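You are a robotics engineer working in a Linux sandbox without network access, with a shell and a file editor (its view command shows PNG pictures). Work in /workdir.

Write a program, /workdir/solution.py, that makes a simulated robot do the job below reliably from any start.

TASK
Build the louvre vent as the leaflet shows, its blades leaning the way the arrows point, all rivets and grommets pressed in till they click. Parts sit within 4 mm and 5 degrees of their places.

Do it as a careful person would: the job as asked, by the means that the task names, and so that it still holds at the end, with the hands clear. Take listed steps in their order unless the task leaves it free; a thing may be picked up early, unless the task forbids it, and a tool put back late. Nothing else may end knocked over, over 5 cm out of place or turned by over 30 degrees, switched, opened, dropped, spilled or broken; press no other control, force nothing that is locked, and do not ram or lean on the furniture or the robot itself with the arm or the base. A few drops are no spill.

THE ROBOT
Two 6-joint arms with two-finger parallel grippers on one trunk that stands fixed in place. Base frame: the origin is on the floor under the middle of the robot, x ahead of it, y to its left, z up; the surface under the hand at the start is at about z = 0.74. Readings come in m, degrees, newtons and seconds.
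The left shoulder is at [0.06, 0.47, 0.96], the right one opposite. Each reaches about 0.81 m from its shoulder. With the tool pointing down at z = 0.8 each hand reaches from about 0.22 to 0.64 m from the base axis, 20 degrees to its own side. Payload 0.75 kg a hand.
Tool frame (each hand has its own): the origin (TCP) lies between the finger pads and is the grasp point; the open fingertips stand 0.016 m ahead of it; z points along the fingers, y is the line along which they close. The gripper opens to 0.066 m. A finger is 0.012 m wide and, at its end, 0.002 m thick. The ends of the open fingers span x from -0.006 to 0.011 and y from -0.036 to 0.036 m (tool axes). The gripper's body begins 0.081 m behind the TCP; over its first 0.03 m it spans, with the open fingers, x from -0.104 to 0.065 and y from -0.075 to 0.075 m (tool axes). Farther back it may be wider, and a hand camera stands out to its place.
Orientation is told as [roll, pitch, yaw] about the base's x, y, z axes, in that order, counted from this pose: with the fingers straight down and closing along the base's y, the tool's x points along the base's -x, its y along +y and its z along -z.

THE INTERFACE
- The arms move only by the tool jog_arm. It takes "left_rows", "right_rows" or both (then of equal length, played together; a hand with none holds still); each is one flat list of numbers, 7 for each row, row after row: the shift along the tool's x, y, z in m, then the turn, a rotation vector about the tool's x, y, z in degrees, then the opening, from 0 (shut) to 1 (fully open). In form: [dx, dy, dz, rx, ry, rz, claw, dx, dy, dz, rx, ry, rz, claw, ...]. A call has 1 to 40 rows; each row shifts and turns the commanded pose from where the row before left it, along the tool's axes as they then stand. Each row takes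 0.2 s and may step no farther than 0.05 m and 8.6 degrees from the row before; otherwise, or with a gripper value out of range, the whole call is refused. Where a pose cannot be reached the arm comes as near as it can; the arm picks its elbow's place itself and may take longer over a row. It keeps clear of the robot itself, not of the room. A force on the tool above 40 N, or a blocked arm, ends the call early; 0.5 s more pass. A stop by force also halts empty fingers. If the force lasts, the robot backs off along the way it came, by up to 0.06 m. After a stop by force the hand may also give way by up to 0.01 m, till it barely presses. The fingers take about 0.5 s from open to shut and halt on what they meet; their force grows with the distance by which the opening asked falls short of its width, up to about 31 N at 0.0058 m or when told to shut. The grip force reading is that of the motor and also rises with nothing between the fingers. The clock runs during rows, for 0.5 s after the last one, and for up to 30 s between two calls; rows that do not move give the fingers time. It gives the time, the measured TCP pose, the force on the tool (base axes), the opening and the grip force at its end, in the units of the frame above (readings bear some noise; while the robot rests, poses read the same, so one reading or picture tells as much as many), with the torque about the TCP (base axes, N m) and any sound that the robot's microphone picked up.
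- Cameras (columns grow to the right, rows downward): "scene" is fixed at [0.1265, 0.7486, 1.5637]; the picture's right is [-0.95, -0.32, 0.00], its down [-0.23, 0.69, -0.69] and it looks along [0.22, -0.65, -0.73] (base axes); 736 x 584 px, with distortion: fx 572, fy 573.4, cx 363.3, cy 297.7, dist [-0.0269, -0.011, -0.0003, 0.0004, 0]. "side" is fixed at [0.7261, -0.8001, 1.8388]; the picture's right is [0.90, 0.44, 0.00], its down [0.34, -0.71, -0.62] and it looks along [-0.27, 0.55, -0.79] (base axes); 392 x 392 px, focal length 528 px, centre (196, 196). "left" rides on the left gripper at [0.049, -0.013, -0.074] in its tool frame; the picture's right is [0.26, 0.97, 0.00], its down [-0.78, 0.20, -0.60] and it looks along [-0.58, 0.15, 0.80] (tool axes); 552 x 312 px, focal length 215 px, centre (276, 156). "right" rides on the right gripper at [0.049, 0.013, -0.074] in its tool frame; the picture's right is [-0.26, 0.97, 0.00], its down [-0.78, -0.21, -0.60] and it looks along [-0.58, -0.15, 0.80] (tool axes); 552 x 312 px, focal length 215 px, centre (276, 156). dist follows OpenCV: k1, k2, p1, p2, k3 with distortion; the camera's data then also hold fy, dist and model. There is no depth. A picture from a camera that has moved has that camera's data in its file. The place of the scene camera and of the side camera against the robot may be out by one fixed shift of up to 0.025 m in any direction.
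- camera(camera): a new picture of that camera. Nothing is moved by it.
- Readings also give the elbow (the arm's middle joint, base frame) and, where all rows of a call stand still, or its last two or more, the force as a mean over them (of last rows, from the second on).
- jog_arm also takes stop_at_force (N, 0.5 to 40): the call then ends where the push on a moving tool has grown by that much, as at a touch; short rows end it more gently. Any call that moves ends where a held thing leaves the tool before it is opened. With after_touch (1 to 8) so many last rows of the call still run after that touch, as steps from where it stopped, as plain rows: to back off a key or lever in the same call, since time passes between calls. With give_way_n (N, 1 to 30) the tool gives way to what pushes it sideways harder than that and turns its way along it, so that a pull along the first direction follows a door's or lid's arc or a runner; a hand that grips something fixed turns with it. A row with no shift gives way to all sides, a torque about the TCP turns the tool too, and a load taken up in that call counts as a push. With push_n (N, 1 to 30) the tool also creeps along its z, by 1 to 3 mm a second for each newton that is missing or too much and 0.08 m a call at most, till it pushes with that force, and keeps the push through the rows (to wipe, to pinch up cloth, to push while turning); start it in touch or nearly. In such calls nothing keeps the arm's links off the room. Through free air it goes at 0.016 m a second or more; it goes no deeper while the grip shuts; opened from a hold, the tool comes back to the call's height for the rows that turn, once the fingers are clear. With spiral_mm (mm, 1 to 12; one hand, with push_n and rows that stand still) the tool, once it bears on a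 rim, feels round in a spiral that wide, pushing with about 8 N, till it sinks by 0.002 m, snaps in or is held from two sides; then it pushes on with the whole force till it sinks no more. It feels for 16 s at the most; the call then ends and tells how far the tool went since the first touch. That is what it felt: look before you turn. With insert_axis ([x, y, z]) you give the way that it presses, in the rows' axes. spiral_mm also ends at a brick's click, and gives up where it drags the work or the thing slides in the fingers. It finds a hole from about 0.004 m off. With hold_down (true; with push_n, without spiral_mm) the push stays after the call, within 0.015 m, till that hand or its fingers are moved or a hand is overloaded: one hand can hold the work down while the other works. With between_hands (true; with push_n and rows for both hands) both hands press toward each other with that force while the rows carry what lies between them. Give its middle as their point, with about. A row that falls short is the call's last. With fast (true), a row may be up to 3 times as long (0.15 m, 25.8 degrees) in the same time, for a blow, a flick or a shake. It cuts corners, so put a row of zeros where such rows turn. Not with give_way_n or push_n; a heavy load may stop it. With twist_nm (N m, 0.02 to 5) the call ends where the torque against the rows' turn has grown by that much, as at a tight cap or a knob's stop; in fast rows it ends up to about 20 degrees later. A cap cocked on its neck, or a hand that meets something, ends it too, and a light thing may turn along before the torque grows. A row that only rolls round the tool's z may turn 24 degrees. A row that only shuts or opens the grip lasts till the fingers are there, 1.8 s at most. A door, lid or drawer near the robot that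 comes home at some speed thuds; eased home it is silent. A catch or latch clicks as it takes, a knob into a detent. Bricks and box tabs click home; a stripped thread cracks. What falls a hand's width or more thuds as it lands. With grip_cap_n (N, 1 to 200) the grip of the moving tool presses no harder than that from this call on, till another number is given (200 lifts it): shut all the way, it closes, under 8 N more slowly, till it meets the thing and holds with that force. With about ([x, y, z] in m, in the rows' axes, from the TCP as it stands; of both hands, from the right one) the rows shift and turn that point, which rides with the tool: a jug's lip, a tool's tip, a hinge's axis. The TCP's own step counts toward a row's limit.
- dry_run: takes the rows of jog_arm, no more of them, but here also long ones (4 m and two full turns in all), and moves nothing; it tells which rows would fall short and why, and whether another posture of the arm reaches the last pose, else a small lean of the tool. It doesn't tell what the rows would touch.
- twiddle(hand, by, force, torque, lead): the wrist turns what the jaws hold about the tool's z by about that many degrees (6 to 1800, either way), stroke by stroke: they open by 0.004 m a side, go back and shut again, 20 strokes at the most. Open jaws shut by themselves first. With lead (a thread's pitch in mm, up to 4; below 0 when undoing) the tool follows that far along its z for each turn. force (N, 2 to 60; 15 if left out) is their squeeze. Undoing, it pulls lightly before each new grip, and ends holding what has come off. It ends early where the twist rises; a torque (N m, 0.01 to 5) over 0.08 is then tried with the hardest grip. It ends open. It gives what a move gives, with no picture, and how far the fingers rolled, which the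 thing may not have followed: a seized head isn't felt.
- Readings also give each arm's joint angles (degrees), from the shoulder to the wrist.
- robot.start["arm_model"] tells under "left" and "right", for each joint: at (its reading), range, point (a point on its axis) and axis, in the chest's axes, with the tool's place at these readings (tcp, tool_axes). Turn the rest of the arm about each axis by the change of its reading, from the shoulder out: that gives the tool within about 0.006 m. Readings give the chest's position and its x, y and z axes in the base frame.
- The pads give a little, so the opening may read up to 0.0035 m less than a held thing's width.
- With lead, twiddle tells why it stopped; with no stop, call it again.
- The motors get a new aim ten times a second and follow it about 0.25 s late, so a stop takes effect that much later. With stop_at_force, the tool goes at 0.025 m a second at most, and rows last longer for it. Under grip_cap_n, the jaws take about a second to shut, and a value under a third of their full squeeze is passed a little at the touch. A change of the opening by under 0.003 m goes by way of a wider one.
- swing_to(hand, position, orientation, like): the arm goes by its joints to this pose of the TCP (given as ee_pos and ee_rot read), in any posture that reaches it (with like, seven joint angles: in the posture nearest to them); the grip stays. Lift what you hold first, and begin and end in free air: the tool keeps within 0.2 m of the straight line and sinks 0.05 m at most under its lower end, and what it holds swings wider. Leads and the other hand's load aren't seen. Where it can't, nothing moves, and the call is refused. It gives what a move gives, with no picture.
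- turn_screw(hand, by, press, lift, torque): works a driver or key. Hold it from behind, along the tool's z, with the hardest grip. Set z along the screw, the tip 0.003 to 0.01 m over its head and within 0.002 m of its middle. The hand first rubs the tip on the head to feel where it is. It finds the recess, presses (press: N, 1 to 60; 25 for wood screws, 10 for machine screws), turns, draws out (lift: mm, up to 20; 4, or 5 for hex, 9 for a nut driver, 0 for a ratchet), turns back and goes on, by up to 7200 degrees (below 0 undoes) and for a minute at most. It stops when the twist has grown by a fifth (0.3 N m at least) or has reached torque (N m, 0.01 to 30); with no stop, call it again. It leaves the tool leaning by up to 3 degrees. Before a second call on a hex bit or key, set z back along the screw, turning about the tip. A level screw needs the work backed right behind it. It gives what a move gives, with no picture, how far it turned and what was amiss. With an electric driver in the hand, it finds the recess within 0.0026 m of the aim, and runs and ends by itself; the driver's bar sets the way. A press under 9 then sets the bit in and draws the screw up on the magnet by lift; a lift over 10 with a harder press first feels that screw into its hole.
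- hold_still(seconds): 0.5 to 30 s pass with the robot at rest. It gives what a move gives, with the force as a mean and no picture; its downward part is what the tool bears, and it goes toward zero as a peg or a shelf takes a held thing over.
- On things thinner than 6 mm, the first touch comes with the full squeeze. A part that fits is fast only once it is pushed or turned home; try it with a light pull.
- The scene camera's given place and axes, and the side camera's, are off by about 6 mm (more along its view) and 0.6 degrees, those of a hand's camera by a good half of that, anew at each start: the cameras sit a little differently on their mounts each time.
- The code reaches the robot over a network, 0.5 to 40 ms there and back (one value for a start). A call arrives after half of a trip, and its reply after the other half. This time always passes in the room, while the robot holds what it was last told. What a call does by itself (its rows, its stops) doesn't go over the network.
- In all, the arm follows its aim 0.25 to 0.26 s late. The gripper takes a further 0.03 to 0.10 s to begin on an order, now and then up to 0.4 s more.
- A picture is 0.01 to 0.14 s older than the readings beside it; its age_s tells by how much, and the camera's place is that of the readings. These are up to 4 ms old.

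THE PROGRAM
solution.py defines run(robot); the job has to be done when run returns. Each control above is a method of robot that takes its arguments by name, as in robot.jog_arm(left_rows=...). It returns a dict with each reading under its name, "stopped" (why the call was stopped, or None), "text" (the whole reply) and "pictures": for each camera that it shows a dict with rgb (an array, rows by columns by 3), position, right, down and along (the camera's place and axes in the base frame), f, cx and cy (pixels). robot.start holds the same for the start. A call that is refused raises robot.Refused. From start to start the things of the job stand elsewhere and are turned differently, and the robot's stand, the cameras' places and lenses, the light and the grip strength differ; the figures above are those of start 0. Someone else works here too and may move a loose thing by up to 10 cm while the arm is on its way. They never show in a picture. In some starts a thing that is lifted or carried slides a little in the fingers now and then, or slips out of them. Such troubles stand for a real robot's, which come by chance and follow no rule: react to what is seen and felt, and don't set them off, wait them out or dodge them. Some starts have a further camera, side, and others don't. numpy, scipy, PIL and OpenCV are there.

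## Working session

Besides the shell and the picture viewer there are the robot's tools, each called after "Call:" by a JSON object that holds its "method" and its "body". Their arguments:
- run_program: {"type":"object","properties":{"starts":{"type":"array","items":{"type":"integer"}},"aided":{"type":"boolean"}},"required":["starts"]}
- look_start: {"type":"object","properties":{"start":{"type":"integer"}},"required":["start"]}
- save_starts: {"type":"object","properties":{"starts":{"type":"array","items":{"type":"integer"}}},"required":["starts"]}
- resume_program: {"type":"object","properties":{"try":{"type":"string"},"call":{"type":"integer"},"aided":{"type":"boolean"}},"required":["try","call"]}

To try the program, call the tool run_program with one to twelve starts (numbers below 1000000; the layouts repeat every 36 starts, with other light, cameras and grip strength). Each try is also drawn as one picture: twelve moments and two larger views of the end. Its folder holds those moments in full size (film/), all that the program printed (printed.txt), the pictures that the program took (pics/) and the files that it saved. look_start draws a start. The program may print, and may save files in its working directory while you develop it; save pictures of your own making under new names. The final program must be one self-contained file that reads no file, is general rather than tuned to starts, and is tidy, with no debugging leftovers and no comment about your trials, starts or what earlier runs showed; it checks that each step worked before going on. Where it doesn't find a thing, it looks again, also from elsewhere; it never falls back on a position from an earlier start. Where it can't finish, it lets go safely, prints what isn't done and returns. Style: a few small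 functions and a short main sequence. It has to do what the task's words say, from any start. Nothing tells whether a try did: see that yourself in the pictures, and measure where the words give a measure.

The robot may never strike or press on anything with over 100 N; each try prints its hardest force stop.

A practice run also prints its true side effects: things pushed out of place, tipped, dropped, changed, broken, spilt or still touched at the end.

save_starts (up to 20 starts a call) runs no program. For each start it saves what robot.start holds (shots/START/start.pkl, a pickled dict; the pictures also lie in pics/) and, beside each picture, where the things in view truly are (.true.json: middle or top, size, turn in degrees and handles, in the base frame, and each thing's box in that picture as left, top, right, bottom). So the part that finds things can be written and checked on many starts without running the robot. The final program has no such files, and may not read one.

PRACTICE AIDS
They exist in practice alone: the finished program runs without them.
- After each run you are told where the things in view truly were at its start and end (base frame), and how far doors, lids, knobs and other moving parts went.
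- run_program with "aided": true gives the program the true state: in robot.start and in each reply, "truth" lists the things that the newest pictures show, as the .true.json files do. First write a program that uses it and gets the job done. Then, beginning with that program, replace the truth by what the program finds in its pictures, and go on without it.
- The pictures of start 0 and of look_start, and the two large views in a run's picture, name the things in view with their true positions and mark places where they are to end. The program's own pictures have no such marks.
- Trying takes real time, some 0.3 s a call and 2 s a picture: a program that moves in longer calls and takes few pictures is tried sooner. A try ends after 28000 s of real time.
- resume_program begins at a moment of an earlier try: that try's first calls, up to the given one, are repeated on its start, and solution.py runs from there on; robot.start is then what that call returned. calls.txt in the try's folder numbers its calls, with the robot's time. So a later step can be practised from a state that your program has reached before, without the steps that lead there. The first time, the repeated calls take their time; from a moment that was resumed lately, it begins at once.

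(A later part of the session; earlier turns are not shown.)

```bash
cd /workdir && cat src/h_cell.py src/i_find.py src/k_main.py
```

```text
# ---------------------------------------------------------------- the parts and the work place

Grasp = namedtuple("Grasp", "pose width cost")


def grasp_at(point, lean=0, yaw=0, beyond=0):
    """The tool's pose in a part's frame: its fingertips lie so far beyond the point, leaning about their closing line."""
    return hand_pose(np.array(point) * MM, yaw) @ spin(Y, -lean) @ pose(Z * beyond * MM - FINGERTIP)


def edge_grasps(width, spots, lowest, leans, yaw=0):
    """Grasps at spots (x, y, cost) that keep the fingertips' lower corner at the height lowest."""
    return [Grasp(grasp_at((x, y, lowest + 5 * abs(np.sin(lean * DEG))), lean, yaw), width, cost + abs(lean - 8) / 10)
            for x, y, cost in spots for lean in leans]


def pin_grasps(pin):
    """Grasps of a pin's head from above, from the side and from below, and of the whole pin by its ends."""
    for lean, sign in itertools.product((0, 10, 20, 30, 40, 50, 60, 70, 120, 130, 135, 140), (1, -1)):
        up = 2.6 + 5 * np.sin(lean * DEG) + 2.5 * abs(np.cos(lean * DEG))
        T = grasp_at((0, 0, up if lean < 90 else pin.height - up), sign * lean, beyond=2.5)
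        yield Grasp(T, 2 * pin.radius, abs(min(lean, 70) - 12) / 10 + (sign < 0))
    for sign in (1, -1):
        yield Grasp(at(0, 0, (pin.height - pin.stem) / 2) @ spin(X, sign * 90) @ grasp_at((0, 0, -4.5)), pin.height + pin.stem, 6)


class Kind:
    """What all parts of one sort share: shape, grasps, how many turns about z leave them alike and, for pins, their tint."""

    def __init__(self, name, shape, grasps, turns, tint=None):
        self.name, self.shape, self.grasps, self.tint = name, shape, sorted(grasps, key=lambda grasp: grasp.cost), tint
        self.is_pin = tint is not None
        self.turns = [spin(Z, 360 * k / turns) for k in range(turns)]


GROMMET_SHAPE, RIVET_SHAPE = Pin(8.85, 10, (0.75, 1.8), 4, 6, 3.4), Pin(7.3, 10, (0.8, 2.2), 2.8, 12)
BORDERS = [(x, y, -x / 12) for x in (-15, -39) for y in (86, -86)]
GROMMET = Kind("grommet", GROMMET_SHAPE, pin_grasps(GROMMET_SHAPE), 24, ((-1, 0, 0), -4.4))
RIVET = Kind("rivet", RIVET_SHAPE, pin_grasps(RIVET_SHAPE), 24, ((0, -1, 0), 0.3))
SCREEN = Kind("screen", screen_shape(), edge_grasps(12, ((0, 0, 0), (-8, 0, 1)), 5.5, (0, 10, 15, 20)), 2)
COMB = Kind("comb", comb_shape(), edge_grasps(11, ((0, -2, 0), (0, -26, 2)), 30, (0, 10, 20, 30, 40), 90), 1)
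BLADE = Kind("blade", blade_shape(), edge_grasps(3, ((0, 0, 0), (0, -15, 0.3), (0, -30, 1)), 30, (0, 10, 20, 30), 90)
             + edge_grasps(3, ((0, 0, 8),), 40, (0, 20), 90), 2)
FRAME = Kind("frame", frame_shape(), edge_grasps(24, BORDERS, 5, (0, 10, 20, 30, 40)) + edge_grasps(24, BORDERS, 5, (0, -15, -30), 180), 1)


class Part(Thing):
    """A part of the kit. While it is lost, it is thought to be out of the way under the table."""

    def __init__(self, cell, kind, place, doubt):
        super().__init__(cell, kind.name, kind.shape, cell.board, place, doubt)
        self.kind, self.tried = kind, Counter()

    def lost(self):
        return self.pose()[2, 3] < 0.6

    def lose(self, cell):
        self.hand_over(cell.table, doubt_of(1, 1), inv(cell.table.pose()) @ pose((*self.pose()[:2, 3], 0.5)))


def straight(*distances, way=Z):
    return [pose(way * mm * MM) for mm in distances]


class Seat:
    """A place for a part, with the steps that lead there: shifts and tilts in the carrier's axes. The fingers let go at the last one.

    A part snaps into it, is watched by the other hand on its way in, or need only be laid there roughly."""

    def __init__(self, carrier, place, steps, manner="plain", cost=0):
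        self.carrier, self.place, self.steps, self.manner, self.cost = carrier, place, steps, manner, cost

    def pose(self, step=np.eye(4)):
        return self.carrier.pose() @ pose(self.place[:3, 3]) @ step @ pose(axes=self.place[:3, :3])

    def way(self):
        """The direction that leads out of the seat."""
        return unit((self.pose(self.steps[-2]) - self.pose(self.steps[-1]))[:3, 3])


class Cell:
    def __init__(self, robot):
        self.robot, self.belief, self.things, self.snaps = robot, Belief(), [], 0
        self.arms = Arm(self, "left"), Arm(self, "right")
        Thing(self, "robot", robot_shape(), None, np.eye(4), np.zeros((6, 6)))
        self.table = Thing(self, "table", table_shape(), None, shift(0.57, -0.02, 0.752), doubt_of([100, 100, 4], [0.1, 0.1, 5]))
        self.board = Thing(self, "board", board_shape(), self.table, np.eye(4), doubt_of([1, 1, 0.01], [0.01, 0.01, 0.2]))
        self.housing = Thing(self, "housing", housing_shape(), self.board, np.eye(4), doubt_of([0.6, 0.6, 0.1], [0.02, 0.02, 0.3]))
        self.landmarks = [self.housing, self.board]
        self.grommets = [Part(self, GROMMET, at(-205, 189.9 + 55 * k, PLATE), doubt_of([0.8, 0.8, 0.5], 0.5)) for k in range(4)]
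        self.screen = Part(self, SCREEN, at(42, -285.5, 0), doubt_of([3, 3, 0.2], [0.1, 0.1, 1]))
        self.combs = [Part(self, COMB, at(x, -0.5, 0), doubt_of([0.6, 2, 0.2], [0.1, 0.7, 0.3])) for x in (-155, -210)]
        self.blades = [Part(self, BLADE, at(-65 - 31 * k, -285.5, 0), doubt_of([0.6, 2, 0.2], [0.1, 1.5, 0.3])) for k in range(6)]
        self.frame = Part(self, FRAME, at(20, 300, -200), doubt_of(1, 1))
        self.rivets = [Part(self, RIVET, at(-180, 280, -200), doubt_of(1, 1)) for _ in range(4)]

    def clearance(self, points, ignore=()):
        things = [thing for thing in self.things if thing not in ignore and thing.carrier not in self.arms]
        return min(thing.shape.distance(carry(inv(thing.pose()), points)) for thing in things)

    def jolt(self):
        """Allows for the little that fitting a part may have shifted the loose landmarks."""
        for thing in self.landmarks:
            thing.loosen([0.3, 0.3, 0.02], [0.01, 0.01, 0.1])

    def call(self, control, **arguments):
        """Makes a move, takes its readings and counts the pins that were heard to snap in and did not pop out."""
        try:
            reply = getattr(self.robot, control)(**arguments)
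        except self.robot.Refused as refusal:
            raise Trouble(f"a move was refused ({refusal})") from refusal
        for arm in self.arms:
            arm.read(reply)
        heard = reply["text"].partition("heard:")[2].partition("\n")[0]
        self.snaps += heard.count("snap") + heard.count("click") - heard.count("pop")
        return reply


# ---------------------------------------------------------------- finding things

def viewpoints(arm, point, distance, slants, headings):
    """Poses of the hand from which its camera sees a point between the open fingers, at these slants and facing these ways."""
    camera = MOUNTS[arm.hand][:3, 3]
    spot = camera + distance * unit(FINGERTIP + 0.02 * Z - camera)
    return [hand_pose(point, toward, slant - 22, toward) @ pose(-spot * far) for far in (1, 1.3, 1.7, 2.2) for slant in slants for toward in headings]


def look_at(cell, point, distance, slant=7, aside=0):
    """Takes a picture of a point with the nearer hand's camera, slanting by at least so many degrees and turned aside if it can."""
    arm = min(cell.arms, key=lambda arm: np.linalg.norm(point - SHOULDERS[arm.hand]) - 0.03 * arm.side)
    outward = heading(point - SHOULDERS[arm.hand])
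    poses = [T for headings in ([outward + aside] if aside else [0, outward], [outward])
             for T in viewpoints(arm, point, distance, range(slant, 60, 7), headings)]
    arm.claw = 1.0
    arm.travel(max(poses, key=lambda T: min(arm.margin(T), arm.room(T, FULL_OPENING) - 15, 5)))
    arm.look()
    return arm.view


def watch(arm, point):
    """Brings a hand's camera to look in from its own side while the other hand works at a point."""
    def ease(T):
        apart = HAND_SHAPE.distance(carry(inv(arm.other().pose()) @ T, hand_points(FULL_OPENING))) / MM
        return min(arm.margin(T), arm.room(T, FULL_OPENING) - 25, apart - 50, 5)

    arm.claw, arm.parked = 1.0, False
    arm.move(max(viewpoints(arm, point, 0.28, (43, 50, 36, 57), -arm.side * np.array([95, 85, 105, 70, 55, 40])), key=ease))


def calibrate(arm):
    """Takes up a known pose and learns the camera's place on the hand from the fingers."""
    arm.swing(joints_for(arm.hand, hand_pose((0.36, arm.side * 0.17, 1.04), 0, 15)))
    view = View(arm)
    view.blocked[:] = False
    view.fit(finger_outline(arm.opening), lambda: inv(arm.mount.value))


def find_housing(cell, anchor):
    """Finds the housing, and with it the place of what it rides on: the table with the board, or the board alone."""
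    places = flat_places(cell.board.pose(), (0.15, 0.2), range(-12, 13, 4))
    for (x, y), arm in itertools.product(((0.42, 0.1), (0.5, 0.15), (0.38, 0)), cell.arms):
        arm.travel(hand_pose((x, arm.side * y, 1.02), -arm.side * 20, 22, -arm.side * 40))
        view = View(arm)
        quality, T = view.best_of(cell.housing, view.likeliest(cell.housing.shape, places, 6), doubt_of([10, 10, 8], 3))
        if quality > FOUND:
            level = pose((*T[:2, 3], cell.board.pose()[2, 3]), turn(Z * heading(T[:3, 0]) * DEG))
            anchor.place.value = anchor.place.value @ inv(anchor.pose()) @ level @ inv(cell.housing.pose()) @ anchor.pose()
            anchor.loosen([25, 25, 0.1], [0.01, 0.01, 4])
            cell.belief.measure(lambda: view.place_of(cell.housing), inv(arm.eye()) @ T, doubt_of(2, 0.5))
            if view.locate():
                return
    raise Trouble("the housing was not found")


def orient(cell, thing, mark):
    """Tells which way round a thing lies that looks alike after half a turn, but for a mark at this place (mm) on it."""
    odds = 0
    for side, distance in ((1, 0.2), (-1, 0.2), (1, 0.15), (-1, 0.15)):
        view = look_at(cell, carry(thing.pose(), np.array(mark) * [side, side, 1] * MM), distance, 25)
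        if view.sees(thing):
            odds += view.odds(thing, thing.pose()) - view.odds(thing, thing.pose() @ spin(Z, 180))
        if abs(odds) > 8:
            break
    if odds < 0:
        thing.place.reset(thing.place.value @ spin(Z, 180), doubt_of([1, 1, 0.5], [0.2, 0.2, 0.4]))


def rest_poses(cell, pin, eye, point):
    """How a pin may stand, lie or stick in a hole, if its head is seen along the ray from the eye through the point."""
    half, board = pin.shape.height / 2, cell.board.pose()
    stances = [(np.eye(4), pin.shape.stem + half), (spin(X, 180), half)]
    stances += [(spin(Z, yaw) @ spin(Y, 90 + tilt), pin.shape.radius + abs(tilt) / 17) for yaw in range(0, 360, 20) for tilt in (0, -22, 22)]
    stuck = [(level, (np.eye(4), half)) for level in (FOOT, PLATE)]
    for level, (stance, height) in [*itertools.product((TABLE, 0, FOOT, PLATE), stances), *stuck]:
        head = eye + (point - eye) * (board[2, 3] + (level + height) * MM - eye[2]) / (point - eye)[2]
        foot = head - Z * height * MM
        if cell.clearance(np.array([foot - 2 * MM * Z]), [pin]) < 3 * MM and cell.clearance(np.array([foot + 2.5 * MM * Z]), [pin]) > 0:
            yield pose(head) @ stance @ at(0, 0, -half)


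def level_doubt(T, mm, degrees):
    """The doubt of a part at the pose T, told along and about the room's axes."""
    return moved_doubt(pose(axes=T[:3, :3].T), doubt_of(mm, degrees))


def strays(view, pin):
    """Blobs of a pin's tint that no other pin accounts for."""
    eye = view.arm.eye()[:3, 3]
    known = [carry(other.pose(), Z * 5 * MM) - eye for other in view.cell.things if other.shape is pin.shape and not other.lost()]
    return [point for point in view.blobs(*pin.kind.tint)
            if all(np.linalg.norm(np.cross(unit(point - eye), other)) > 11 * MM for other in known)]


def identify(cell, pin, point):
    """Has a close look at a blob from two sides, and takes it for the pin if it has its shape."""
    def refit(odds, quality, T):
        found, T = view.best_of(pin, [T], level_doubt(T, [1.5, 1.5, 0.5], [0.5, 0.5, 7]))
        return odds + view.odds(pin, T), quality + found / 2, T

    view = look_at(cell, point, 0.14, 30, 30)
    near = [blob for blob in strays(view, pin) if np.linalg.norm(blob - point) < 0.03]
    if not near:
        return False
    point = min(near, key=lambda blob: np.linalg.norm(blob - point))
    fits = sorted([refit(0, 0, T) for T in rest_poses(cell, pin, view.arm.eye()[:3, 3], point)], key=lambda fit: -fit[0])
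    fits = [fit for fit in fits[:8] if 2 * fit[1] > SEEN]
    if not fits:
        return False
    view = look_at(cell, fits[0][2][:3, 3], 0.14, 30, -30)
    _, quality, T = max([refit(*fit) for fit in fits], key=lambda fit: fit[0])
    if quality > FOUND:
        ground = cell.board if cell.board.shape.distance(carry(inv(cell.board.pose()), [T[:3, 3] * [1, 1, 0] + Z * 0.747])) < 0 else cell.table
        pin.hand_over(ground, level_doubt(T, [2, 2, 0.8], [0.5, 0.5, 5]), inv(ground.pose()) @ T)
        view.sees(pin)
    return quality > FOUND


def spot(view, part, point):
    """Looks in one picture for a part that rests on its foot, turned any way, near a point."""
    board = view.cell.board
    places = flat_places(pose((*point[:2], board.pose()[2, 3])), (0.12, 0.12), range(0, 180, 4))
    for twin in [other for other in view.cell.things if other.shape is part.shape and not other.lost()]:
        places = places[np.abs(carry(inv(twin.pose()), places[:, :3, 3])[:, 0]) > 0.012]
    poses, doubt = view.likeliest(part.shape, places, 3), doubt_of([5, 5, 3], [2, 2, 3])
    quality, T = view.best_of(part, [T @ spin(Z, yaw) for T in poses for yaw in (0, 90, 180, 270)], doubt)
    if quality > FOUND:
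        part.hand_over(board, doubt, inv(board.pose()) @ T)
        view.sees(part)


def seek(cell, *parts):
    """Finds what it can of some lost parts of one kind, looking first where they were last and then all over the work place."""
    first = np.r_[parts[0].pose()[:2, 3], cell.board.pose()[2, 3]]
    points = carry(cell.board.pose(), [(x, y, 0) for x in (-0.21, -0.08, 0.08) for y in (-0.28, 0.05, 0.36)])
    for point in [first, *sorted(points, key=lambda point: np.linalg.norm(point - first))]:
        missing = [part for part in parts if part.lost()]
        if not missing:
            return
        view = look_at(cell, point, 0.36)
        if not missing[0].kind.is_pin:
            spot(view, missing[0], point)
            continue
        for blob in strays(view, missing[0])[:6]:
            if missing and identify(cell, missing[0], blob):
                missing.pop(0)


def find(cell, part):
    """Makes sure that a part's place is known. After a mishap with the part, it is looked at anew."""
    if part.tried and not part.lost():
        if look_at(cell, part.pose()[:3, 3], 0.2).sees(part, (part.place, level_doubt(part.pose(), [4, 4, 1], [1, 1, 3]))) < FOUND:
            part.lose(cell)
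    if part.lost():
        seek(cell, part)
        if part.lost():
            raise Trouble(f"the {part.name} was not found")
        if part.kind is FRAME:
            orient(cell, part, (81, 0, 20))


# ---------------------------------------------------------------- the job

WORKING_DISTANCE = 0.463
CORNERS = ((1, -1), (-1, -1), (1, 1), (-1, 1))


def survey(cell):
    for arm in cell.arms:
        calibrate(arm)
    find_housing(cell, cell.table)
    orient(cell, cell.housing, (0, 118, FOOT))
    for arm in cell.arms:
        arm.travel(raised(cell.board.pose() @ hand_pose((-0.15, arm.side * 0.12, 0), -arm.side * 10, 15), 150))
        arm.look()
    insist(cell, find, cell.frame)


def gather_rivets(cell, effort):
    """Stands the loose rivets that take less than this effort in the plate's holes, where they ride safely with the board."""
    insist(cell, seek, *cell.rivets)
    for rivet in cell.rivets:
        seats = free(cell, rivet, holes(cell))
        stowed = any(np.linalg.norm((seat.pose() - rivet.pose())[:3, 3]) < 3 * MM for seat in seats)
        if not stowed and not rivet.lost() and next_move(cell, rivet, seats).cost < effort:
            insist(cell, bring, rivet, seats)


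def bring_kit_near(cell):
    """The housing's far side is out of reach, so the board is drawn towards the robot."""
    gather_rivets(cell, 60)
    insist(cell, slide_board, lambda: shift(min(WORKING_DISTANCE - cell.table.pose()[0, 3], 0)) @ cell.table.pose(), 9)
    gather_rivets(cell, NEVER)


def tilted(*steps):
    """Steps from shifts along x, y and z in mm and tilts about x and y in degrees."""
    return [at(x, y, z) @ spin(X, roll) @ spin(Y, pitch) for x, y, z, roll, pitch in steps]


def fit_grommets(cell):
    for grommet, (x, y) in zip(cell.grommets, CORNERS):
        insist(cell, bring, grommet, [Seat(cell.housing, at(x * 55, y * 122, FOOT), straight(9, 1), "snaps")])


def fit_screen(cell):
    """The screen goes in by a corner. Its near edge is laid against a wall and then against the ribs, and the far edge follows."""
    steps = tilted((3, 2.5, 71, 3, -8), (3, 2.5, 62.5, 3, -8), (3, -2, 62.5, 3, -8), (3, -2, 56, 0, -8), (3, 0, 48, 0, -8),
                   (-2.5, 0, 48, 0, -8), (-2.5, 0, 36, 0, -8), (-2, 0, 24, 0, -8), (0, 0, 10, 0, 0), (0, 0, 1, 0, 0))
    insist(cell, bring, cell.screen, [Seat(cell.housing, at(0, 0, FOOT), steps, "watched")])


def fit_combs(cell):
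    """A comb goes in clear of its wall, is laid against it and slides down behind the ribs."""
    for comb, side in zip(cell.combs, (-1, 1)):
        steps = [at(0, -side * inward, out) for out, inward in ((51.5, 2.5), (43, 2.5), (42, -0.5), (34, -0.5), (27, 0), (21.5, 0))]
        insist(cell, bring, comb, [Seat(cell.housing, at(0, side * 86, FOOT + 4.5) @ spin(Z, -90), steps, "watched")])
        cell.landmarks.append(comb)


def fit_blades(cell):
    """One end of a blade is lowered into a slot's mouth and laid against the wall. The other end follows, and it slides down."""
    slant = spin(Y, -SLOT_LEAN)
    steps = tilted((-19.4, 2.5, 37.5, 2.5, 0), (-18.9, 2.5, 28.4, 2.5, 0), (-18.9, -1.5, 28.4, 2.5, 0), (-18.9, -1.5, 24.5, 0, 0))
    steps += straight(25, 19, 13, way=slant[:3, 2])
    for blade, slot in zip(cell.blades, (2, 1, 0, 5, 4, 3)):
        right, left = [comb.place.value[:3, 3] for comb in cell.combs]
        between = pose((left + right) * [0.5, 0, 0.5]) @ spin(Z, heading(left - right) - 90)
        insist(cell, bring, blade, [Seat(cell.housing, between @ at(-49 + 23.95 * slot, 0, 19.2) @ slant, steps, "watched")])


def fit_frame(cell):
    """The frame's skirt is hooked over one corner of the housing and drawn against both walls there, and then the frame is levelled."""
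    cell.frame.loosen([4, 4, 1], [1, 1, 2])
    steps = tilted((-2.5, -2.5, 23, 2.5, -3), (-2.5, -2.5, 13.8, 2.5, -3), (-2.5, 2, 13.8, 2.5, -3), (-2.5, 2, 8.5, 0, -3),
                   (2, 0.7, 8.5, 0, -3), (1.8, 0.3, 5, 0, 0), (0, 0, 4.5, 0, 0), (0, 0, 3, 0, 0))
    insist(cell, bring, cell.frame, [Seat(cell.housing, at(0, 0, RIM - 9), steps, "watched")])
    cell.landmarks[2:] = [cell.frame]


def fit_rivets(cell):
    for rivet, (x, y) in zip(sorted(cell.rivets, key=lambda rivet: rivet.pose()[1, 3]), CORNERS):
        insist(cell, bring, rivet, [Seat(cell.frame, at(x * 93.7, y * 61.7, 12), straight(15, 7.5, 4.5), "snaps")])


def clear_away(cell):
    """Lets go of everything, returns the board to its place and draws the hands back."""
    clear_hands(cell)
    insist(cell, slide_board, cell.table.pose, 8)
    for arm in cell.arms:
        arm.park()


STEPS = [survey, bring_kit_near, fit_grommets, fit_screen, fit_combs, fit_blades, fit_frame, fit_rivets]


def run(robot):
    cell = Cell(robot)
    for steps in (STEPS, [clear_away]):
        for done, step in enumerate(steps):
            try:
                step(cell)
            except Trouble as trouble:
                print(f"Not done, because {trouble}:", ", ".join(left.__name__.replace("_", " ") for left in steps[done:]))
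                break
```

```bash
cd /workdir && cat src/j_hold.py
```

```text
# ---------------------------------------------------------------- choosing a grasp

GAPE, NEVER = 10, 1000
Move = namedtuple("Move", "cost arm grasp seat turn")


def strain(arm, T):
    """What it costs the joints to take a pose and to come to it from above."""
    if T[2, 2] > -0.3:
        return NEVER
    margin = min(arm.margin(T), arm.margin(raised(T, 30)))
    awkward = abs(arm.joints(T)[5]) / 2 + 5 * abs(T[2, 1]) + 60 * max(0, T[2, 2] + 0.6)
    return NEVER if margin < 0 else max(0, 12 - margin) ** 2 / 12 + awkward


def easiest(arm, poses, opening, ignore):
    """The cost and the number of the best of some poses for the hand."""
    costs, best = [strain(arm, T) for T in poses], (NEVER, 0)
    for k in np.argsort(costs):
        if costs[k] >= best[0]:
            break
        room = arm.room(raised(poses[k], 3), opening * MM, ignore)
        best = min(best, (costs[k] + max(0, 4 - room) * 2 if room > 1 else NEVER, k))
    return best


def plan(cell, part, start, seats):
    """The cheapest way to take a part from the pose start to one of the seats with one grasp. Grasps that failed cost more."""
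    turns, best = part.kind.turns, Move(NEVER, None, None, None, None)
    for grasp, arm in itertools.product(part.kind.grasps, cell.arms):
        if grasp.cost >= best.cost:
            break
        taking, first = easiest(arm, [start @ T @ grasp.pose for T in turns], grasp.width + GAPE, [part])
        taking += 4 * part.tried[arm, grasp.cost]
        for seat in seats if grasp.cost + taking < best.cost else ():
            goal = seat.pose(seat.steps[-1])
            placing, last = easiest(arm, [goal @ T @ grasp.pose for T in turns], grasp.width + 4, [part])
            cost = grasp.cost + taking + placing + seat.cost
            if cost < best.cost:
                best = Move(cost, arm, grasp._replace(pose=turns[first] @ grasp.pose), seat, turns[last] @ inv(turns[first]))
    return best


def holes(cell):
    """The rivets' holes in the kit's plate."""
    return [Seat(cell.board, at(-150, 189.9 + 55 * k, PLATE), straight(15, 7, 3, 0)) for k in range(4)]


def free(cell, part, seats):
    return [seat for seat in seats if cell.clearance(raised(seat.pose(), 16)[None, :3, 3], [part]) > 14 * MM]


def rests(cell, part):
    """Free places where a part can be set down to be taken anew."""
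    def rest(place, cost=0):
        return Seat(cell.board, place, straight(5, 0.5), "rough", cost)

    if not part.kind.is_pin:
        places = {SCREEN: [at(-186, 0, 46.5)], FRAME: [at(10, 275, 0) @ spin(Z, yaw) for yaw in (0, 90, -90)]}
        return [rest(place) for place in places.get(part.kind, ())]
    shape, upright = part.shape, part.pose()[2, 2]
    spots = [at(x, y, 0) for x, y in ((-180, 125), (-180, -130), (-70, 180), (10, 290), (20, -285))]
    spots = [spot @ spin(Z, heading((cell.board.pose() @ spot)[:3, 3] - SHOULDERS["left" if spot[1, 3] > 0 else "right"])) for spot in spots]
    lying = [rest(spot @ at(0, 0, shape.radius) @ spin(Z, yaw) @ spin(Y, 90), 8) for spot in spots for yaw in (180, 0, 90, -90)]
    standing = [rest(spot @ at(0, 0, shape.stem), 2 if part.kind is GROMMET else 8) for spot in spots[:2]]
    return free(cell, part, lying * int(upright < 0.5) + (standing + holes(cell) * (part.kind is RIVET)) * int(upright > -0.5))


def next_move(cell, part, seats):
    """Plans the move to a seat or, where that is much easier, to a resting place on the way."""
    best = plan(cell, part, part.pose(), seats)
    for rest in rests(cell, part) if best.cost > 12 else ():
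        first = plan(cell, part, part.pose(), [rest])
        if first.cost + 5 < best.cost:
            cost = first.cost + min(plan(cell, part, rest.pose(), seats).cost, 100) + 5
            best = first._replace(cost=cost) if cost < best.cost else best
    return best


# ---------------------------------------------------------------- picking up and putting down

def take_hold(arm, thing, grasp):
    """Shuts the fingers on a thing, steering by the hand's camera. Tells whether they hold it."""
    def over(mm):
        T = thing.pose() @ grasp.pose
        return pose(unit(Z - T[:3, 2]) * mm * MM) @ T

    arm.claw = (grasp.width + GAPE) * MM / FULL_OPENING
    arm.travel(over(55))
    for height, within in ((55, 6), (22, 2.5)):
        arm.settle(over(height), within)
        if not arm.look(thing):
            return False
        arm.settle(over(height), within / 1.5)
    arm.glide(over(0), 0.03)
    arm.settle(over(0), 1.0, 4)
    arm.grip(0)
    return grips(arm, grasp)


def grips(arm, grasp):
    return abs(arm.opening / MM - grasp.width + 1) < min(2.5, grasp.width / 2.1)


def pick(arm, part, grasp):
    if not take_hold(arm, part, grasp):
        raise Trouble(f"the {part.name} is not where it was")
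    arm.held, arm.undo = part, Move(0, arm, grasp, Seat(part.carrier, part.place.value, straight(18, 8, 0.5), "rough"), np.eye(4))
    place = inv(arm.pose()) @ part.pose()
    part.hand_over(arm, moved_doubt(inv(place) @ pose(FINGERTIP), doubt_of([1, 0.6, 1], [1.2, 2, 1])), place)
    arm.glide(raised(arm.pose(), 20), 0.04)


def observe(move):
    """Looks at the seat and at the held part, which may have slid between the fingers. Tells whether both were seen."""
    arm, part, carrier = move.arm, move.arm.held, move.seat.carrier
    if not grips(arm, move.grasp):
        raise Trouble(f"the {part.name} slipped out of the hand")
    slide = moved_doubt(inv(part.place.value) @ pose(FINGERTIP), doubt_of([0.6, 0.05, 0.6], [0.1, 1.2, 0.1]))
    part.place.fade(1, slide)
    eyes = [arm] if arm.other().parked else [arm.other(), arm]
    seat_seen = any([eye.look(carrier) or eye.view.located for eye in eyes])
    edge_on = part.kind is BLADE and len(eyes) > 1
    return any([eye.view.sees(part, (part.place, 50 * slide)) for eye in eyes[:2 - edge_on]]) and (seat_seen or move.seat.manner == "rough")


def tool_for(move, step):
    """The hand's pose that holds the part at a step on its way into the seat."""
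    return move.seat.pose(step) @ move.turn @ inv(move.arm.held.place.value)


def lag(part, T, way):
    """By how many mm a part's worst corner lies short of the pose T, or beside it."""
    points = part.shape.surface()
    misses = (carry(part.pose(), points) - carry(T, points)) / MM
    return max((misses @ way).max(), 0.75 * np.linalg.norm(np.cross(misses, way), axis=1).max())


def advance(move, step):
    """Moves the held part on by a step, with a light push if need be. Tells whether it got there without catching."""
    arm, seat, T = move.arm, move.seat, tool_for(move, step)
    for force in (0, 3):
        arm.glide(T, 0.02, push=-seat.way() * force)
        if seat.manner == "watched":
            observe(move)
        if lag(arm.held, seat.pose(step) @ move.turn, seat.way()) < 2.8:
            return True
    return False


def cramped(move):
    """Tells whether the part has slid so far between the fingers that the hand no longer fits at the seat."""
    arm, part = move.arm, move.arm.held
    slid = gap(move.grasp.pose, inv(part.place.value)) / np.repeat([4 * MM, 5 * DEG], 3)
    return np.abs(slid).max() > 1 and easiest(arm, [tool_for(move, move.seat.steps[-1])], move.grasp.width + 4, [part])[0] >= NEVER


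def enter(move, tries=14):
    """Lines the held part up and moves it in. Where it catches, it is lifted and tried again a little aside."""
    arm, seat, first = move.arm, move.seat, move.seat.steps[0]
    arm.travel(raised(tool_for(move, first), 18))
    if seat.manner == "watched":
        watch(arm.other(), seat.pose(first)[:3, 3])
    observe(move)
    for attempt in range(tries):
        aside = at(*0.6 * np.sqrt(attempt) * np.array([np.cos(2.4 * attempt), np.sin(2.4 * attempt)]), 0)
        if cramped(move):
            raise Trouble(f"the {arm.held.name} has slid between the fingers")
        arm.settle(raised(tool_for(move, first), 1), 2)
        if not observe(move):
            raise Trouble(f"the {arm.held.name} is not seen over its place")
        arm.settle(tool_for(move, aside @ first), 0.8)
        for count, step in enumerate(seat.steps[1:], 1):
            if not advance(move, aside @ step):
                break
        else:
            return
        for step in reversed(seat.steps[:count]):
            arm.glide(tool_for(move, aside @ step), 0.04, push=np.zeros(3))
    raise Trouble(f"the {arm.held.name} does not go in")


def press(move, T, forces, snaps):
    """Pushes toward the seat at a pose, harder and harder, till the count of snaps has risen, and then eases off."""
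    arm, way = move.arm, move.seat.way()
    for force in forces:
        if arm.cell.snaps <= snaps:
            arm.glide(T, 0.03, push=-way * force)
    arm.glide(arm.pose(), push=-way)


def release(move):
    """Opens the fingers a little, draws them back and opens them wider."""
    arm, part = move.arm, move.arm.held
    expect(move, part)
    arm.held = None
    arm.grip(move.grasp.width + 5)
    arm.glide(pose(move.seat.way() * 30 * MM) @ arm.pose())
    arm.claw = (move.grasp.width + 25) * MM / FULL_OPENING
    arm.glide(raised(arm.pose(), 12))


def expect(move, part):
    """Takes a part to have dropped into its seat."""
    fall = np.linalg.norm(move.seat.steps[-1][:3, 3]) / MM
    part.hand_over(move.seat.carrier, doubt_of([1, 1, 1 + fall / 5], [1, 1, 0.7]), move.seat.place @ move.turn)
    move.arm.cell.jolt()


def thumb(move, part, T, forces, snaps):
    """Presses a part home with the shut fingertips. The hand would hold it there at the pose T."""
    def back(mm):
        return pose(move.seat.way() * mm * MM) @ T

    arm = move.arm
    expect(move, part)
    top = next(mm for mm in range(3, 60) if part.shape.distance(carry(inv(part.pose()) @ back(mm), hand_points(0))) > 0)
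    arm.grip(0)
    arm.travel(back(top + 25))
    arm.settle(back(top + 5 + np.linalg.norm(move.seat.steps[-1][:3, 3]) / MM), 1.2)
    press(move, back(top - 1), forces, snaps)
    arm.claw = 0.2
    arm.glide(back(top + 35))


def sits(move, part):
    """Tells whether a part is seen in its seat, from where a hand is or else from above."""
    def seated(view):
        return view.sees(part) and lag(part, move.seat.pose() @ move.turn, move.seat.way()) < 4

    eye = move.arm if move.arm.other().parked else move.arm.other()
    eye.look(part.carrier)
    return seated(eye.view) or seated(look_at(eye.cell, part.pose()[:3, 3], 0.2))


def put(move):
    arm, part, cell, manner, snaps = move.arm, move.arm.held, move.arm.cell, move.seat.manner, move.arm.cell.snaps
    enter(move)
    home = tool_for(move, np.eye(4))
    if manner == "snaps":
        press(move, home, (5, 10, 16), snaps)
    release(move)
    if manner == "snaps" and cell.snaps <= snaps:
        thumb(move, part, home, (5, 12, 20), snaps)
        if cell.snaps <= snaps:
            raise Trouble(f"the {part.name} does not click")
    if not sits(move, part) and manner in ("plain", "watched"):
        thumb(move, part, home, (3,), snaps)
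        if not sits(move, part):
            raise Trouble(f"the {part.name} does not sit in its place")


def bring(cell, part, seats):
    """Brings a part to one of the seats, by way of resting places if need be."""
    find(cell, part)
    for _ in range(5):
        move = next_move(cell, part, seats)
        if move.cost >= NEVER:
            break
        part.tried[move.arm, move.grasp.cost] += 1
        pick(move.arm, part, move.grasp)
        put(move)
        part.tried.clear()
        if move.seat in seats:
            return
    raise Trouble(f"the {part.name} could not be brought to its place")


# ---------------------------------------------------------------- when something goes amiss

def lower_blindly(move):
    """Lowers the held part as if it had not turned between the fingers. If it hangs askew, the ground levels it."""
    arm, part = move.arm, move.arm.held
    slid = carry(inv(part.place.value), FINGERTIP) - carry(move.grasp.pose, FINGERTIP)
    part.place.value = inv(pose(slid) @ move.grasp.pose)
    arm.glide(raised(arm.pose(), 50))
    arm.travel(raised(tool_for(move, np.eye(4)), 60))
    for height in (45, 20):
        arm.look()
        arm.settle(raised(tool_for(move, np.eye(4)), height), 1.2)
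    arm.glide(tool_for(move, move.seat.steps[-1]), 0.02, push=np.zeros(3))


def put_back(arm):
    """Sets the held part down where it was taken from."""
    try:
        arm.glide(raised(arm.pose(), 30))
        enter(arm.undo, 4)
    except Trouble:
        lower_blindly(arm.undo)
    release(arm.undo)


def clear_hands(cell):
    for arm in cell.arms:
        if arm.held and grips(arm, arm.undo.grasp):
            put_back(arm)
        elif arm.held:
            arm.held.lose(cell)
            arm.held = None
        if arm.pose()[2, 3] < 0.9:
            arm.grip(arm.opening / MM + 5)
            arm.glide(raised(arm.pose(), 30))


def recover(cell):
    """Empties and lifts the hands, and makes sure of the board's place."""
    clear_hands(cell)
    cell.board.loosen([6, 3, 0.1], [0.02, 0.02, 1.5])
    if look_at(cell, cell.housing.pose()[:3, 3], 0.3).sees(cell.housing) < FOUND:
        find_housing(cell, cell.board)


def insist(cell, step, *arguments):
    """Does a step, and begins it anew when it goes amiss."""
    for attempt in range(5):
        try:
            if attempt:
                recover(cell)
            return step(cell, *arguments)
        except Trouble as trouble:
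            print(f"{trouble}; that was attempt {attempt + 1}")
            last = trouble
    raise last


# ---------------------------------------------------------------- sliding the board

SWERVE = 0.85
RAILS = [Grasp(grasp_at((x, side * 54.7, 6), lean), 14, cost) for x, lean, cost in ((-185, 0, 0), (-223, 20, 3)) for side in (-1, 1)]


def pull(arm, hold, way):
    """Moves the board, gripped at the place hold, along a level way, learning the force that it takes."""
    board, start, push, count = arm.cell.board, arm.pose(), 14 * unit(way), int(np.linalg.norm(way) / 0.008) + 1
    place = board.pose()
    board.loosen([2.5, 2.5, 0.1], [0.02, 0.02, 1.2], hold)
    for share in np.r_[np.arange(1, count + 1) / count, 1]:
        goal = pose(way * share) @ start
        arm.glide(goal, 0.04, push)
        push = np.clip(push + 800 * (goal - arm.pose())[:3, 3], [-26, -10, -4], [26, 10, 4])
        moved = (arm.pose() - start)[:3, 3] * [1, 1, 0]
        swerve = hold @ spin(Z, -np.sign(hold[1, 3]) * SWERVE * moved[0] / DEG) @ inv(hold)
        board.place.value = inv(board.carrier.pose()) @ pose(moved) @ place @ swerve
    arm.relax()


def next_leg(cell, goal):
    """The arm, the rail and the way for the next stretch. Each rail turns the board a little, so they are used by turns."""
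    way, askew, legs = (goal - cell.board.pose())[:3, 3], gap(cell.board.pose(), goal)[5], []
    riding = [thing for thing in cell.things if thing is cell.board or thing.carrier not in (None, cell.table)]
    for arm, rail in itertools.product(cell.arms, RAILS):
        mends = -np.sign(rail.pose[1, 3] * way[0]) * askew / SWERVE
        length = np.clip((abs(way[0]) + mends) / 2 + 0.004, min(0.02, abs(way[0])), min(0.07, abs(way[0])))
        leg, T = np.array([np.sign(way[0]) * length, np.clip(way[1], -0.05 * length, 0.05 * length), 0]), cell.board.pose() @ rail.pose
        cost = rail.cost + sum(easiest(arm, [end], rail.width + GAPE, ignore)[0] for end, ignore in ((T, []), (pose(leg) @ T, riding)))
        legs.append((cost - 300 * mends, arm, rail, leg))
    cost, *leg = min(legs, key=lambda leg: leg[0])
    if cost > NEVER / 2:
        raise Trouble("no hand can slide the board")
    return leg


def slide_board(cell, goal, within):
    """Slides the board, with all that is on it, by the rails of its comb rack, to within so many mm of the pose goal()."""
    board = cell.board
    for _ in range(10):
        if abs(goal()[0, 3] - board.pose()[0, 3]) < within * MM:
            return
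        arm, rail, leg = next_leg(cell, goal())
        if not take_hold(arm, board, rail):
            raise Trouble("the board was not gripped")
        pull(arm, pose(rail.pose[:3, 3]), leg)
        arm.grip(rail.width + GAPE)
        arm.glide(raised(arm.pose(), 50))
        arm.claw = 1.0
        arm.move(raised(board.pose() @ grasp_at((-120, rail.pose[1, 3] / MM, 0), 20), 170))
        arm.look(board)
    raise Trouble("the board does not slide")
```

```bash
cd /workdir && cat src/f_belief.py debug.py build.py ed.py
```

```text
# ---------------------------------------------------------------- what is known, and how surely

SEEN, FOUND, CLEAR = 0.47, 0.55, 0.63
HAND_SHAPE = hand_shape()


class Belief:
    """A Kalman filter over unknowns of six numbers each: poses, and the errors of joint readings."""

    def __init__(self):
        self.guesses, self.doubt = [], np.zeros((0, 0))

    def linearise(self, function):
        T, slopes = function(), np.zeros((6, len(self.doubt)))
        for guess in self.guesses:
            value = guess.value
            guess.bump(np.arange(1, 7) * 1e-4)
            matters = np.abs(function() - T).max() > 1e-9
            for k in range(6 * matters):
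                guess.value = value
                guess.bump(np.eye(6)[k] * 1e-5)
                slopes[:, guess.slot.start + k] = gap(T, function()) / 1e-5
            guess.value = value
        return T, slopes

    def update(self, slopes, before, change, after):
        """Takes in that a pose with these slopes moved by change, and its doubt from before to after."""
        gain = self.doubt @ slopes.T @ np.linalg.inv(before)
        self.doubt = self.doubt - gain @ (before - after) @ gain.T
        self.doubt = (self.doubt + self.doubt.T) / 2
        for guess in self.guesses:
            guess.bump(gain[guess.slot] @ change)

    def measure(self, function, T, noise):
        """Takes in that the pose function() was found to be T."""
        prior, slopes = self.linearise(function)
        before = slopes @ self.doubt @ slopes.T + doubt_of(0.2, 0.1)
        share = before @ np.linalg.inv(before + noise)
        self.update(slopes, before, share @ gap(prior, T), before - share @ before)

    def widened(self, slack):
        """The doubt if some guesses had shifted unnoticed, each within its slack."""
        doubt = self.doubt.copy()
        for guess, more in slack:
            doubt[guess.slot, guess.slot] += more
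        return doubt


class Guess:
    def __init__(self, belief, value, doubt):
        self.belief, self.slot = belief, slice(len(belief.doubt), len(belief.doubt) + 6)
        belief.guesses.append(self)
        belief.doubt = np.pad(belief.doubt, (0, 6))
        self.reset(value, doubt)

    def reset(self, value, doubt):
        self.value = value
        self.fade(0, doubt)

    def fade(self, keep, doubt):
        self.belief.doubt[self.slot] *= keep
        self.belief.doubt[:, self.slot] *= keep
        self.belief.doubt[self.slot, self.slot] += doubt

    def bump(self, change):
        self.value = self.value + change if self.value.ndim == 1 else self.value @ nudge(change)


class Thing:
    """Something with a shape. Its place is told in the frame of what carries it: another thing, a hand or the room."""

    def __init__(self, cell, name, shape, carrier, place, doubt):
        self.name, self.shape, self.carrier, self.place = name, shape, carrier, Guess(cell.belief, place, doubt)
        cell.things.append(self)

    def pose(self):
        return self.carrier.pose() @ self.place.value if self.carrier else self.place.value

    def hand_over(self, carrier, doubt, place=None):
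        self.place.reset(inv(carrier.pose()) @ self.pose() if place is None else place, doubt)
        self.carrier = carrier

    def loosen(self, mm, degrees, about=np.eye(4)):
        self.place.fade(1, moved_doubt(about, doubt_of(mm, degrees)))


class View:
    """One picture from a hand's camera."""

    def __init__(self, arm):
        picture = arm.cell.robot.camera(camera=arm.hand)["pictures"][arm.hand]
        axes = Rotation.from_matrix(np.array([picture[key] for key in ("right", "down", "along")]).T).as_matrix()
        arm.note(pose(picture["position"], axes) @ inv(MOUNTS[arm.hand]))
        self.arm, self.cell, self.image = arm, arm.cell, edge_image(picture["rgb"])
        self.blocked, self.located = finger_mask(arm.mount.value, arm.opening), False

    def place_of(self, thing):
        return inv(self.arm.eye()) @ thing.pose()

    def outline(self, thing, T):
        """The pieces of a thing's edges that should show if it has the pose T in the room."""
        others = [(other.shape, other.pose()) for other in self.cell.things if other.carrier and other is not thing]
        others, to_camera = others + [(HAND_SHAPE, self.arm.other().pose())], inv(self.arm.eye())
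        return in_sight(thing.shape, to_camera @ T, [(shape, to_camera @ place) for shape, place in others])

    def odds(self, thing, T):
        """Log odds of the picture's edges if a thing has the pose T in the room."""
        probes = Probes(self.image, self.blocked, self.outline(thing, T), inv(self.arm.eye()) @ T, 4)
        return probes.weight @ probes.evidence[:, 6:11].max(1) if probes.count else 0

    def fit(self, outline, function, slack=()):
        """Matches an outline that is expected at the camera-frame pose function(), and learns from it. Gives the quality, or 0.

        If the match is not clear, it is tried again with the slack, and that fit is taken if it is much better."""
        belief, best, lesson, bar = self.cell.belief, 0, None, SEEN
        prior, slopes = belief.linearise(function)
        for doubt in [belief.doubt] + [belief.widened(slack)] * bool(slack):
            before = slopes @ doubt @ slopes.T + doubt_of(0.2, 0.1)
            T, after, quality = match(self.image, self.blocked, outline, prior, before)
            if quality > bar:
                best, lesson, belief.doubt = quality, (before, gap(prior, T), after), doubt
            if quality > CLEAR:
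                break
            bar = max(0.6, quality + 0.11)
        if lesson:
            belief.update(slopes, *lesson)
        return best

    def sees(self, thing, *slack):
        return self.fit(self.outline(thing, thing.pose()), lambda: self.place_of(thing), slack)

    def locate(self):
        """Learns where the camera is from all the landmarks and the resting grommets at once."""
        board = self.cell.board
        things = self.cell.landmarks + [grommet for grommet in self.cell.grommets if grommet.carrier in self.cell.landmarks]
        whole = np.concatenate([carry(inv(board.pose()) @ thing.pose(), self.outline(thing, thing.pose())) for thing in things])
        self.located = self.fit(whole, lambda: self.place_of(board), [(self.arm.flex, doubt_of(5, 1))]) > 0
        return self.located

    def best_of(self, thing, poses, doubt):
        """The quality and the fitted pose of the best of some poses in the room."""
        fits = [match(self.image, self.blocked, self.outline(thing, T), inv(self.arm.eye()) @ T, doubt) for T in poses]
        return max(((quality, self.arm.eye() @ T) for T, _, quality in fits), key=lambda fit: fit[0], default=(0, None))

    def likeliest(self, shape, poses, count):
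        """A few unlike ones out of very many poses in the room."""
        order, chosen = np.argsort(-sweep(self.image, self.blocked, shape, inv(self.arm.eye()) @ poses)), []
        while len(order) and len(chosen) < count:
            chosen.append(poses[order[0]])
            order = order[np.abs(poses[order] - chosen[-1])[:, :3].reshape(-1, 12) @ np.tile([0.05, 0.05, 0.05, 1], 3) > 0.02]
        return chosen

    def blobs(self, tint, least):
        """Points just over the board's plane where something small has more of this tint than what is round it, strongest first."""
        xs, ys = np.meshgrid(np.arange(-0.3, 0.25, 0.002), np.arange(-0.44, 0.6, 0.002))
        points = carry(self.cell.board.pose(), np.dstack([xs, ys, np.full_like(xs, 0.008)]))
        pixels = project(carry(inv(self.arm.eye()), points)).astype(np.float32)
        tone = cv2.remap(self.image @ np.float32(tint), pixels, None, cv2.INTER_LINEAR, borderMode=cv2.BORDER_REPLICATE)
        tone, unseen = cv2.GaussianBlur(tone, (0, 0), 1.7), cv2.remap(self.blocked.view(np.uint8), pixels, None, cv2.INTER_NEAREST, borderValue=1)
        around = np.sort([np.roll(tone, (round(10 * np.sin(a)), round(10 * np.cos(a))), (0, 1)) for a in np.arange(10) * np.pi / 5], 0)
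        score = np.where(unseen | (tone < least), 0, tone - around[-3])
        peaks = (score > 0.55) & (score == cv2.dilate(score, np.ones((13, 13))))
        return points[peaks][np.argsort(-(score + tone)[peaks])]


def flat_places(middle, reach, yaws, step=0.006):
    """A grid of poses round the pose middle, shifted and turned in the level plane."""
    shifts = [shift(x, y) for x in np.arange(-reach[0], reach[0] + 1e-6, step) for y in np.arange(-reach[1], reach[1] + 1e-6, step)]
    turned = [pose(middle[:3, 3], turn(Z * yaw * DEG) @ middle[:3, :3]) for yaw in yaws]
    return (np.array(shifts)[:, None] @ np.array(turned)).reshape(-1, 4, 4)


# ================================================================ development hooks
import pickle, time, traceback
np.set_printoptions(precision=1, suppress=True, linewidth=220)
LOG, TXT, FITS, NP, CAP = [], [], [], [0], 2100
def say(*a):
    TXT.append(' '.join(str(x) for x in a))
def show6(e): return np.r_[e[:3] * 1e3, e[3:] / DEG].round(1)
class Spy:
    def __init__(s, robot): s.r = robot; s.start = robot.start; s.Refused = robot.Refused; s.n = 0; s.truth = robot.start.get('truth'); s.t = 0
    def __getattr__(s, name):
        def call(**k):
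            s.n += 1
            if s.t > CAP: raise SystemError('time cap')
            try: r = getattr(s.r, name)(**k)
            except s.r.Refused as e: say('REFUSED', s.n, name, e); LOG.append((name, k, str(e))); raise
            LOG.append((name, k, {a: (b if a != 'pictures' else {c: {u: v for u, v in p.items() if u != 'rgb'} for c, p in b.items()}) for a, b in r.items()}))
            s.t = r.get('t', s.t)
            if name == 'camera': NP[0] += 1; s.truth = r.get('truth')
            else:
                extra = [l for l in r['text'].split('\n') if not l.startswith(('t:', 'left_', 'right_', 'chest', 'left joints', 'right joints'))]
                if extra or r['stopped']: say(f'  ! call {s.n} t{s.t}', r['stopped'], ' | '.join(extra)[:300])
            return r
        return call
_fit, _match, _view, QS = View.fit, match, View.__init__, []
def match(*a):
    r = _match(*a); QS.append(r[2]); return r
def view_init(self, arm): _view(self, arm); self.number = NP[0]
View.__init__ = view_init
_sees, NAME = View.sees, ['all']
def sees(self, thing, *slack):
    NAME[0] = thing.name; r = _sees(self, thing, *slack); NAME[0] = 'all'; return r
View.sees = sees
def fit(self, outline, function, loose=()):
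    QS.clear(); a = function(); ok = _fit(self, outline, function, loose); b = function(); name = NAME[0]
    wide = ok and len(QS) > 1 and QS[1] > max(0.6, QS[0] + 0.11); q = QS[1] if wide else QS[0]
    FITS.append((self.number, self.arm.hand, name, q, a, b, self.arm.opening, self.arm.mount.value, None))
    if q > 0: say(f'    pic {self.number} {self.arm.hand[0]} {name} ' + ('WIDE ' if wide else '') + 'q' + '/'.join(f'{x:.2f}' for x in QS), show6(gap(a, b)))
    return ok
View.fit = fit
_best = View.best_of
def best_of(self, shape, poses, doubt):
    q, T = _best(self, shape, poses, doubt)
    if len(poses) > 1: say(f'    best pic {NP[0]} q{q:.2f}', None if T is None else (T[:3, 3] * 1e3, T[:3, 2].round(1), round(heading(T[:3, 0]))))
    return q, T
View.best_of = best_of
SPY = []
def stamp(): return f'[call {SPY[0].n} t{SPY[0].t:.0f}]'
def traced(name, before=None, after=None):
    f = globals()[name]
    def g(*a, **k):
        if before: say(name, stamp(), before(*a, **k))
        try: r = f(*a, **k)
        except Trouble as e:
            if not hasattr(e, 'told'): e.told = 1; say('TROUBLE', stamp(), name, e)
            raise
        if after: say(name + ' ->', stamp(), after(r, *a, **k))
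        return r
    globals()[name] = g
def lean_of(T): return round(np.arccos(np.clip(-T[2, 2], -1, 1)) / DEG)
traced('next_move', None, lambda m, cell, part, seats: f'{part.name} NO PLAN' if m.arm is None else f'{part.name} {m.arm.hand} cost {m.cost:.1f} lean {lean_of(part.pose() @ m.grasp.pose)}>{lean_of(m.seat.pose() @ m.turn @ m.grasp.pose)} from {(inv(cell.board.pose()) @ part.pose())[:3, 3] * 1e3} to {m.seat.place[:3, 3] * 1e3} final {m.seat in seats}')
traced('take_hold', None, lambda r, arm, thing, grasp: f'{r} {thing.name} opening {arm.opening * 1e3:.1f} err {show6(gap(thing.pose() @ grasp.pose, arm.pose()))} q {arm.q / DEG}')
traced('seek', lambda cell, *p: p[0].name, lambda r, cell, *p: [((inv(cell.board.pose()) @ x.pose())[:3, 3] * 1e3).round().tolist() + [round(float(x.pose()[2, 2]), 1), round(heading(x.pose()[:3, 0]))] for x in p])
traced('next_leg', None, lambda r, cell, goal: f'{r[0].hand} rail {r[1].pose[:3, 3] * 1e3} leg {r[2] * 1e3} left {show6(gap(cell.board.pose(), goal))}')
traced('pull', None, lambda r, arm, hold, way: f'{way * 1e3} F {arm.force}')
traced('slide_board', None, lambda r, cell, goal, w: f'{show6(gap(cell.board.pose(), goal()))} board {cell.board.pose()[:3,3]*1e3} {heading(cell.board.pose()[:3,0]):.1f}')
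traced('sits', None, lambda r, move, part: f'{r} {part.name} {show6(gap(move.seat.pose() @ move.turn, part.pose()))}')
traced('orient', None, lambda r, cell, thing, mark: f'{thing.name} {heading(thing.pose()[:3,0]):.0f}')
traced('thumb', lambda *a: '')
traced('cramped', None, lambda r, move: f'{r} {show6(gap(move.grasp.pose, inv(move.arm.held.place.value)))}')
for n in ('pick', 'put', 'press', 'find_housing', 'bring', 'slide_board'): traced(n)
for n in ('recover', 'put_back', 'lower_blindly'): traced(n, lambda *a: '')
_lag, _advance, _odds, MOVE = lag, advance, View.odds, []
def miss_of(move, step):
    A, B = move.seat.pose(step), move.arm.held.pose() @ inv(move.turn); R = move.seat.carrier.pose()[:3, :3]
    return np.r_[(B - A)[:3, 3] @ R * 1e3, A[:3, :3] @ gap(A, B)[3:] @ R / DEG].round(1)
def lag(part, T, way):
    r = _lag(part, T, way); move, step = MOVE
    if move.arm.held is None: say(f'  sitlag {r:.1f}'); return r
    say(f'  at {np.linalg.norm(step[:3, 3]) * 1e3:.0f} lag {r:.1f}', miss_of(move, step), 'F', move.arm.force.round()); return r
def advance(move, step):
    aside = step @ inv(move.seat.steps[1])
    if abs(aside[2, 3]) < 1e-5 and np.abs(aside[:3, 3]).max() < 0.0022 and np.abs(aside[:3, :3] - np.eye(3)).max() < 1e-4:
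        say('  lined', stamp(), miss_of(move, move.seat.steps[0]), 'aside', aside[:2, 3] * 1e3, 'waist', round(heading(move.arm.pose()[:3, 3] - SHOULDERS[move.arm.hand])))
    MOVE[:] = move, step; return _advance(move, step)
def odds(self, thing, turned):
    r = _odds(self, thing, turned)
    if r > 6 or not isinstance(thing.shape, Pin): say(f'    odds pic {self.number} {r:.1f} q{QS[-1]:.2f}', (inv(self.cell.board.pose()) @ turned)[:3, 3] * 1e3, turned[2, 2].round(1), round(heading(turned[:3, 2])))
    return r
View.odds = odds
def truth_of(cell, thing, centre):
    p = carry(thing.pose(), np.array(centre) * MM)
    T = [t for t in cell.robot.truth or [] if thing.name in t['name']]
    if T:
        t = min(T, key=lambda t: np.linalg.norm(t['centre'] - p)); say('  truth', thing.name, (t['centre'] - p) * 1e3, t['yaw'], t['tilt'])
_print = print
def print(*a): say('PRINT', *a); _print(*a)
def guarded(main):
    def run(robot):
        t0 = time.process_time(); spy = Spy(robot); SPY[:] = [spy]
        try: main(spy)
        except Exception: say(traceback.format_exc()[-900:]); print(traceback.format_exc()[-120:])
        open('log.txt', 'w').write('\n'.join(TXT) + '\n')
        pickle.dump(({k: v for k, v in robot.start.items() if k != 'pictures'}, LOG, FITS), open('log.pkl', 'wb'))
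        print('calls', spy.n, 'pics', NP[0], 'sim', spy.t, 'cpu', round(time.process_time() - t0))
    return run
import glob,sys
core=''.join(open(f).read() for f in sorted(glob.glob('/workdir/src/*.py')))
if __name__=='__main__':
    s=core
    if len(sys.argv)>1: s+=open('/workdir/debug.py').read()+(open(sys.argv[1]).read() if sys.argv[1]!='dev' else '')+'\nrun = guarded(run)\n'
    compile(s,'solution.py','exec');open('/workdir/solution.py','w').write(s);print(len(s.split('\n')),'lines')
import re
class F:
    def __init__(s,n): import glob; s.p=glob.glob(f'/workdir/src/{n}_*.py')[0] if len(n)==1 else n; s.s=open(s.p).read()
    def __enter__(s): return s
    def __exit__(s,t,*a):
        if t is None: open(s.p,'w').write(s.s)
    def rep(s,a,b):
        assert s.s.count(a)==1,(s.s.count(a),a); s.s=s.s.replace(a,b)
    def span(s,name,indent=''):
        m=re.search(r'^%s(def|class) %s\b.*?(?=\n\n%s|\n?\Z)'%(indent,name,r'\n' if not indent else r'(?:\n|    def )'),s.s,re.S|re.M); assert m,name; return m.span()
    def fn(s,name,new,indent=''):
        a,b=s.span(name,indent)
        if not new: s.s=s.s[:a].rstrip('\n')+s.s[b:]
        else: s.s=s.s[:a]+new.strip('\n')+s.s[b:]
    def me(s,name,new): s.fn(name,new,'    ')
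```

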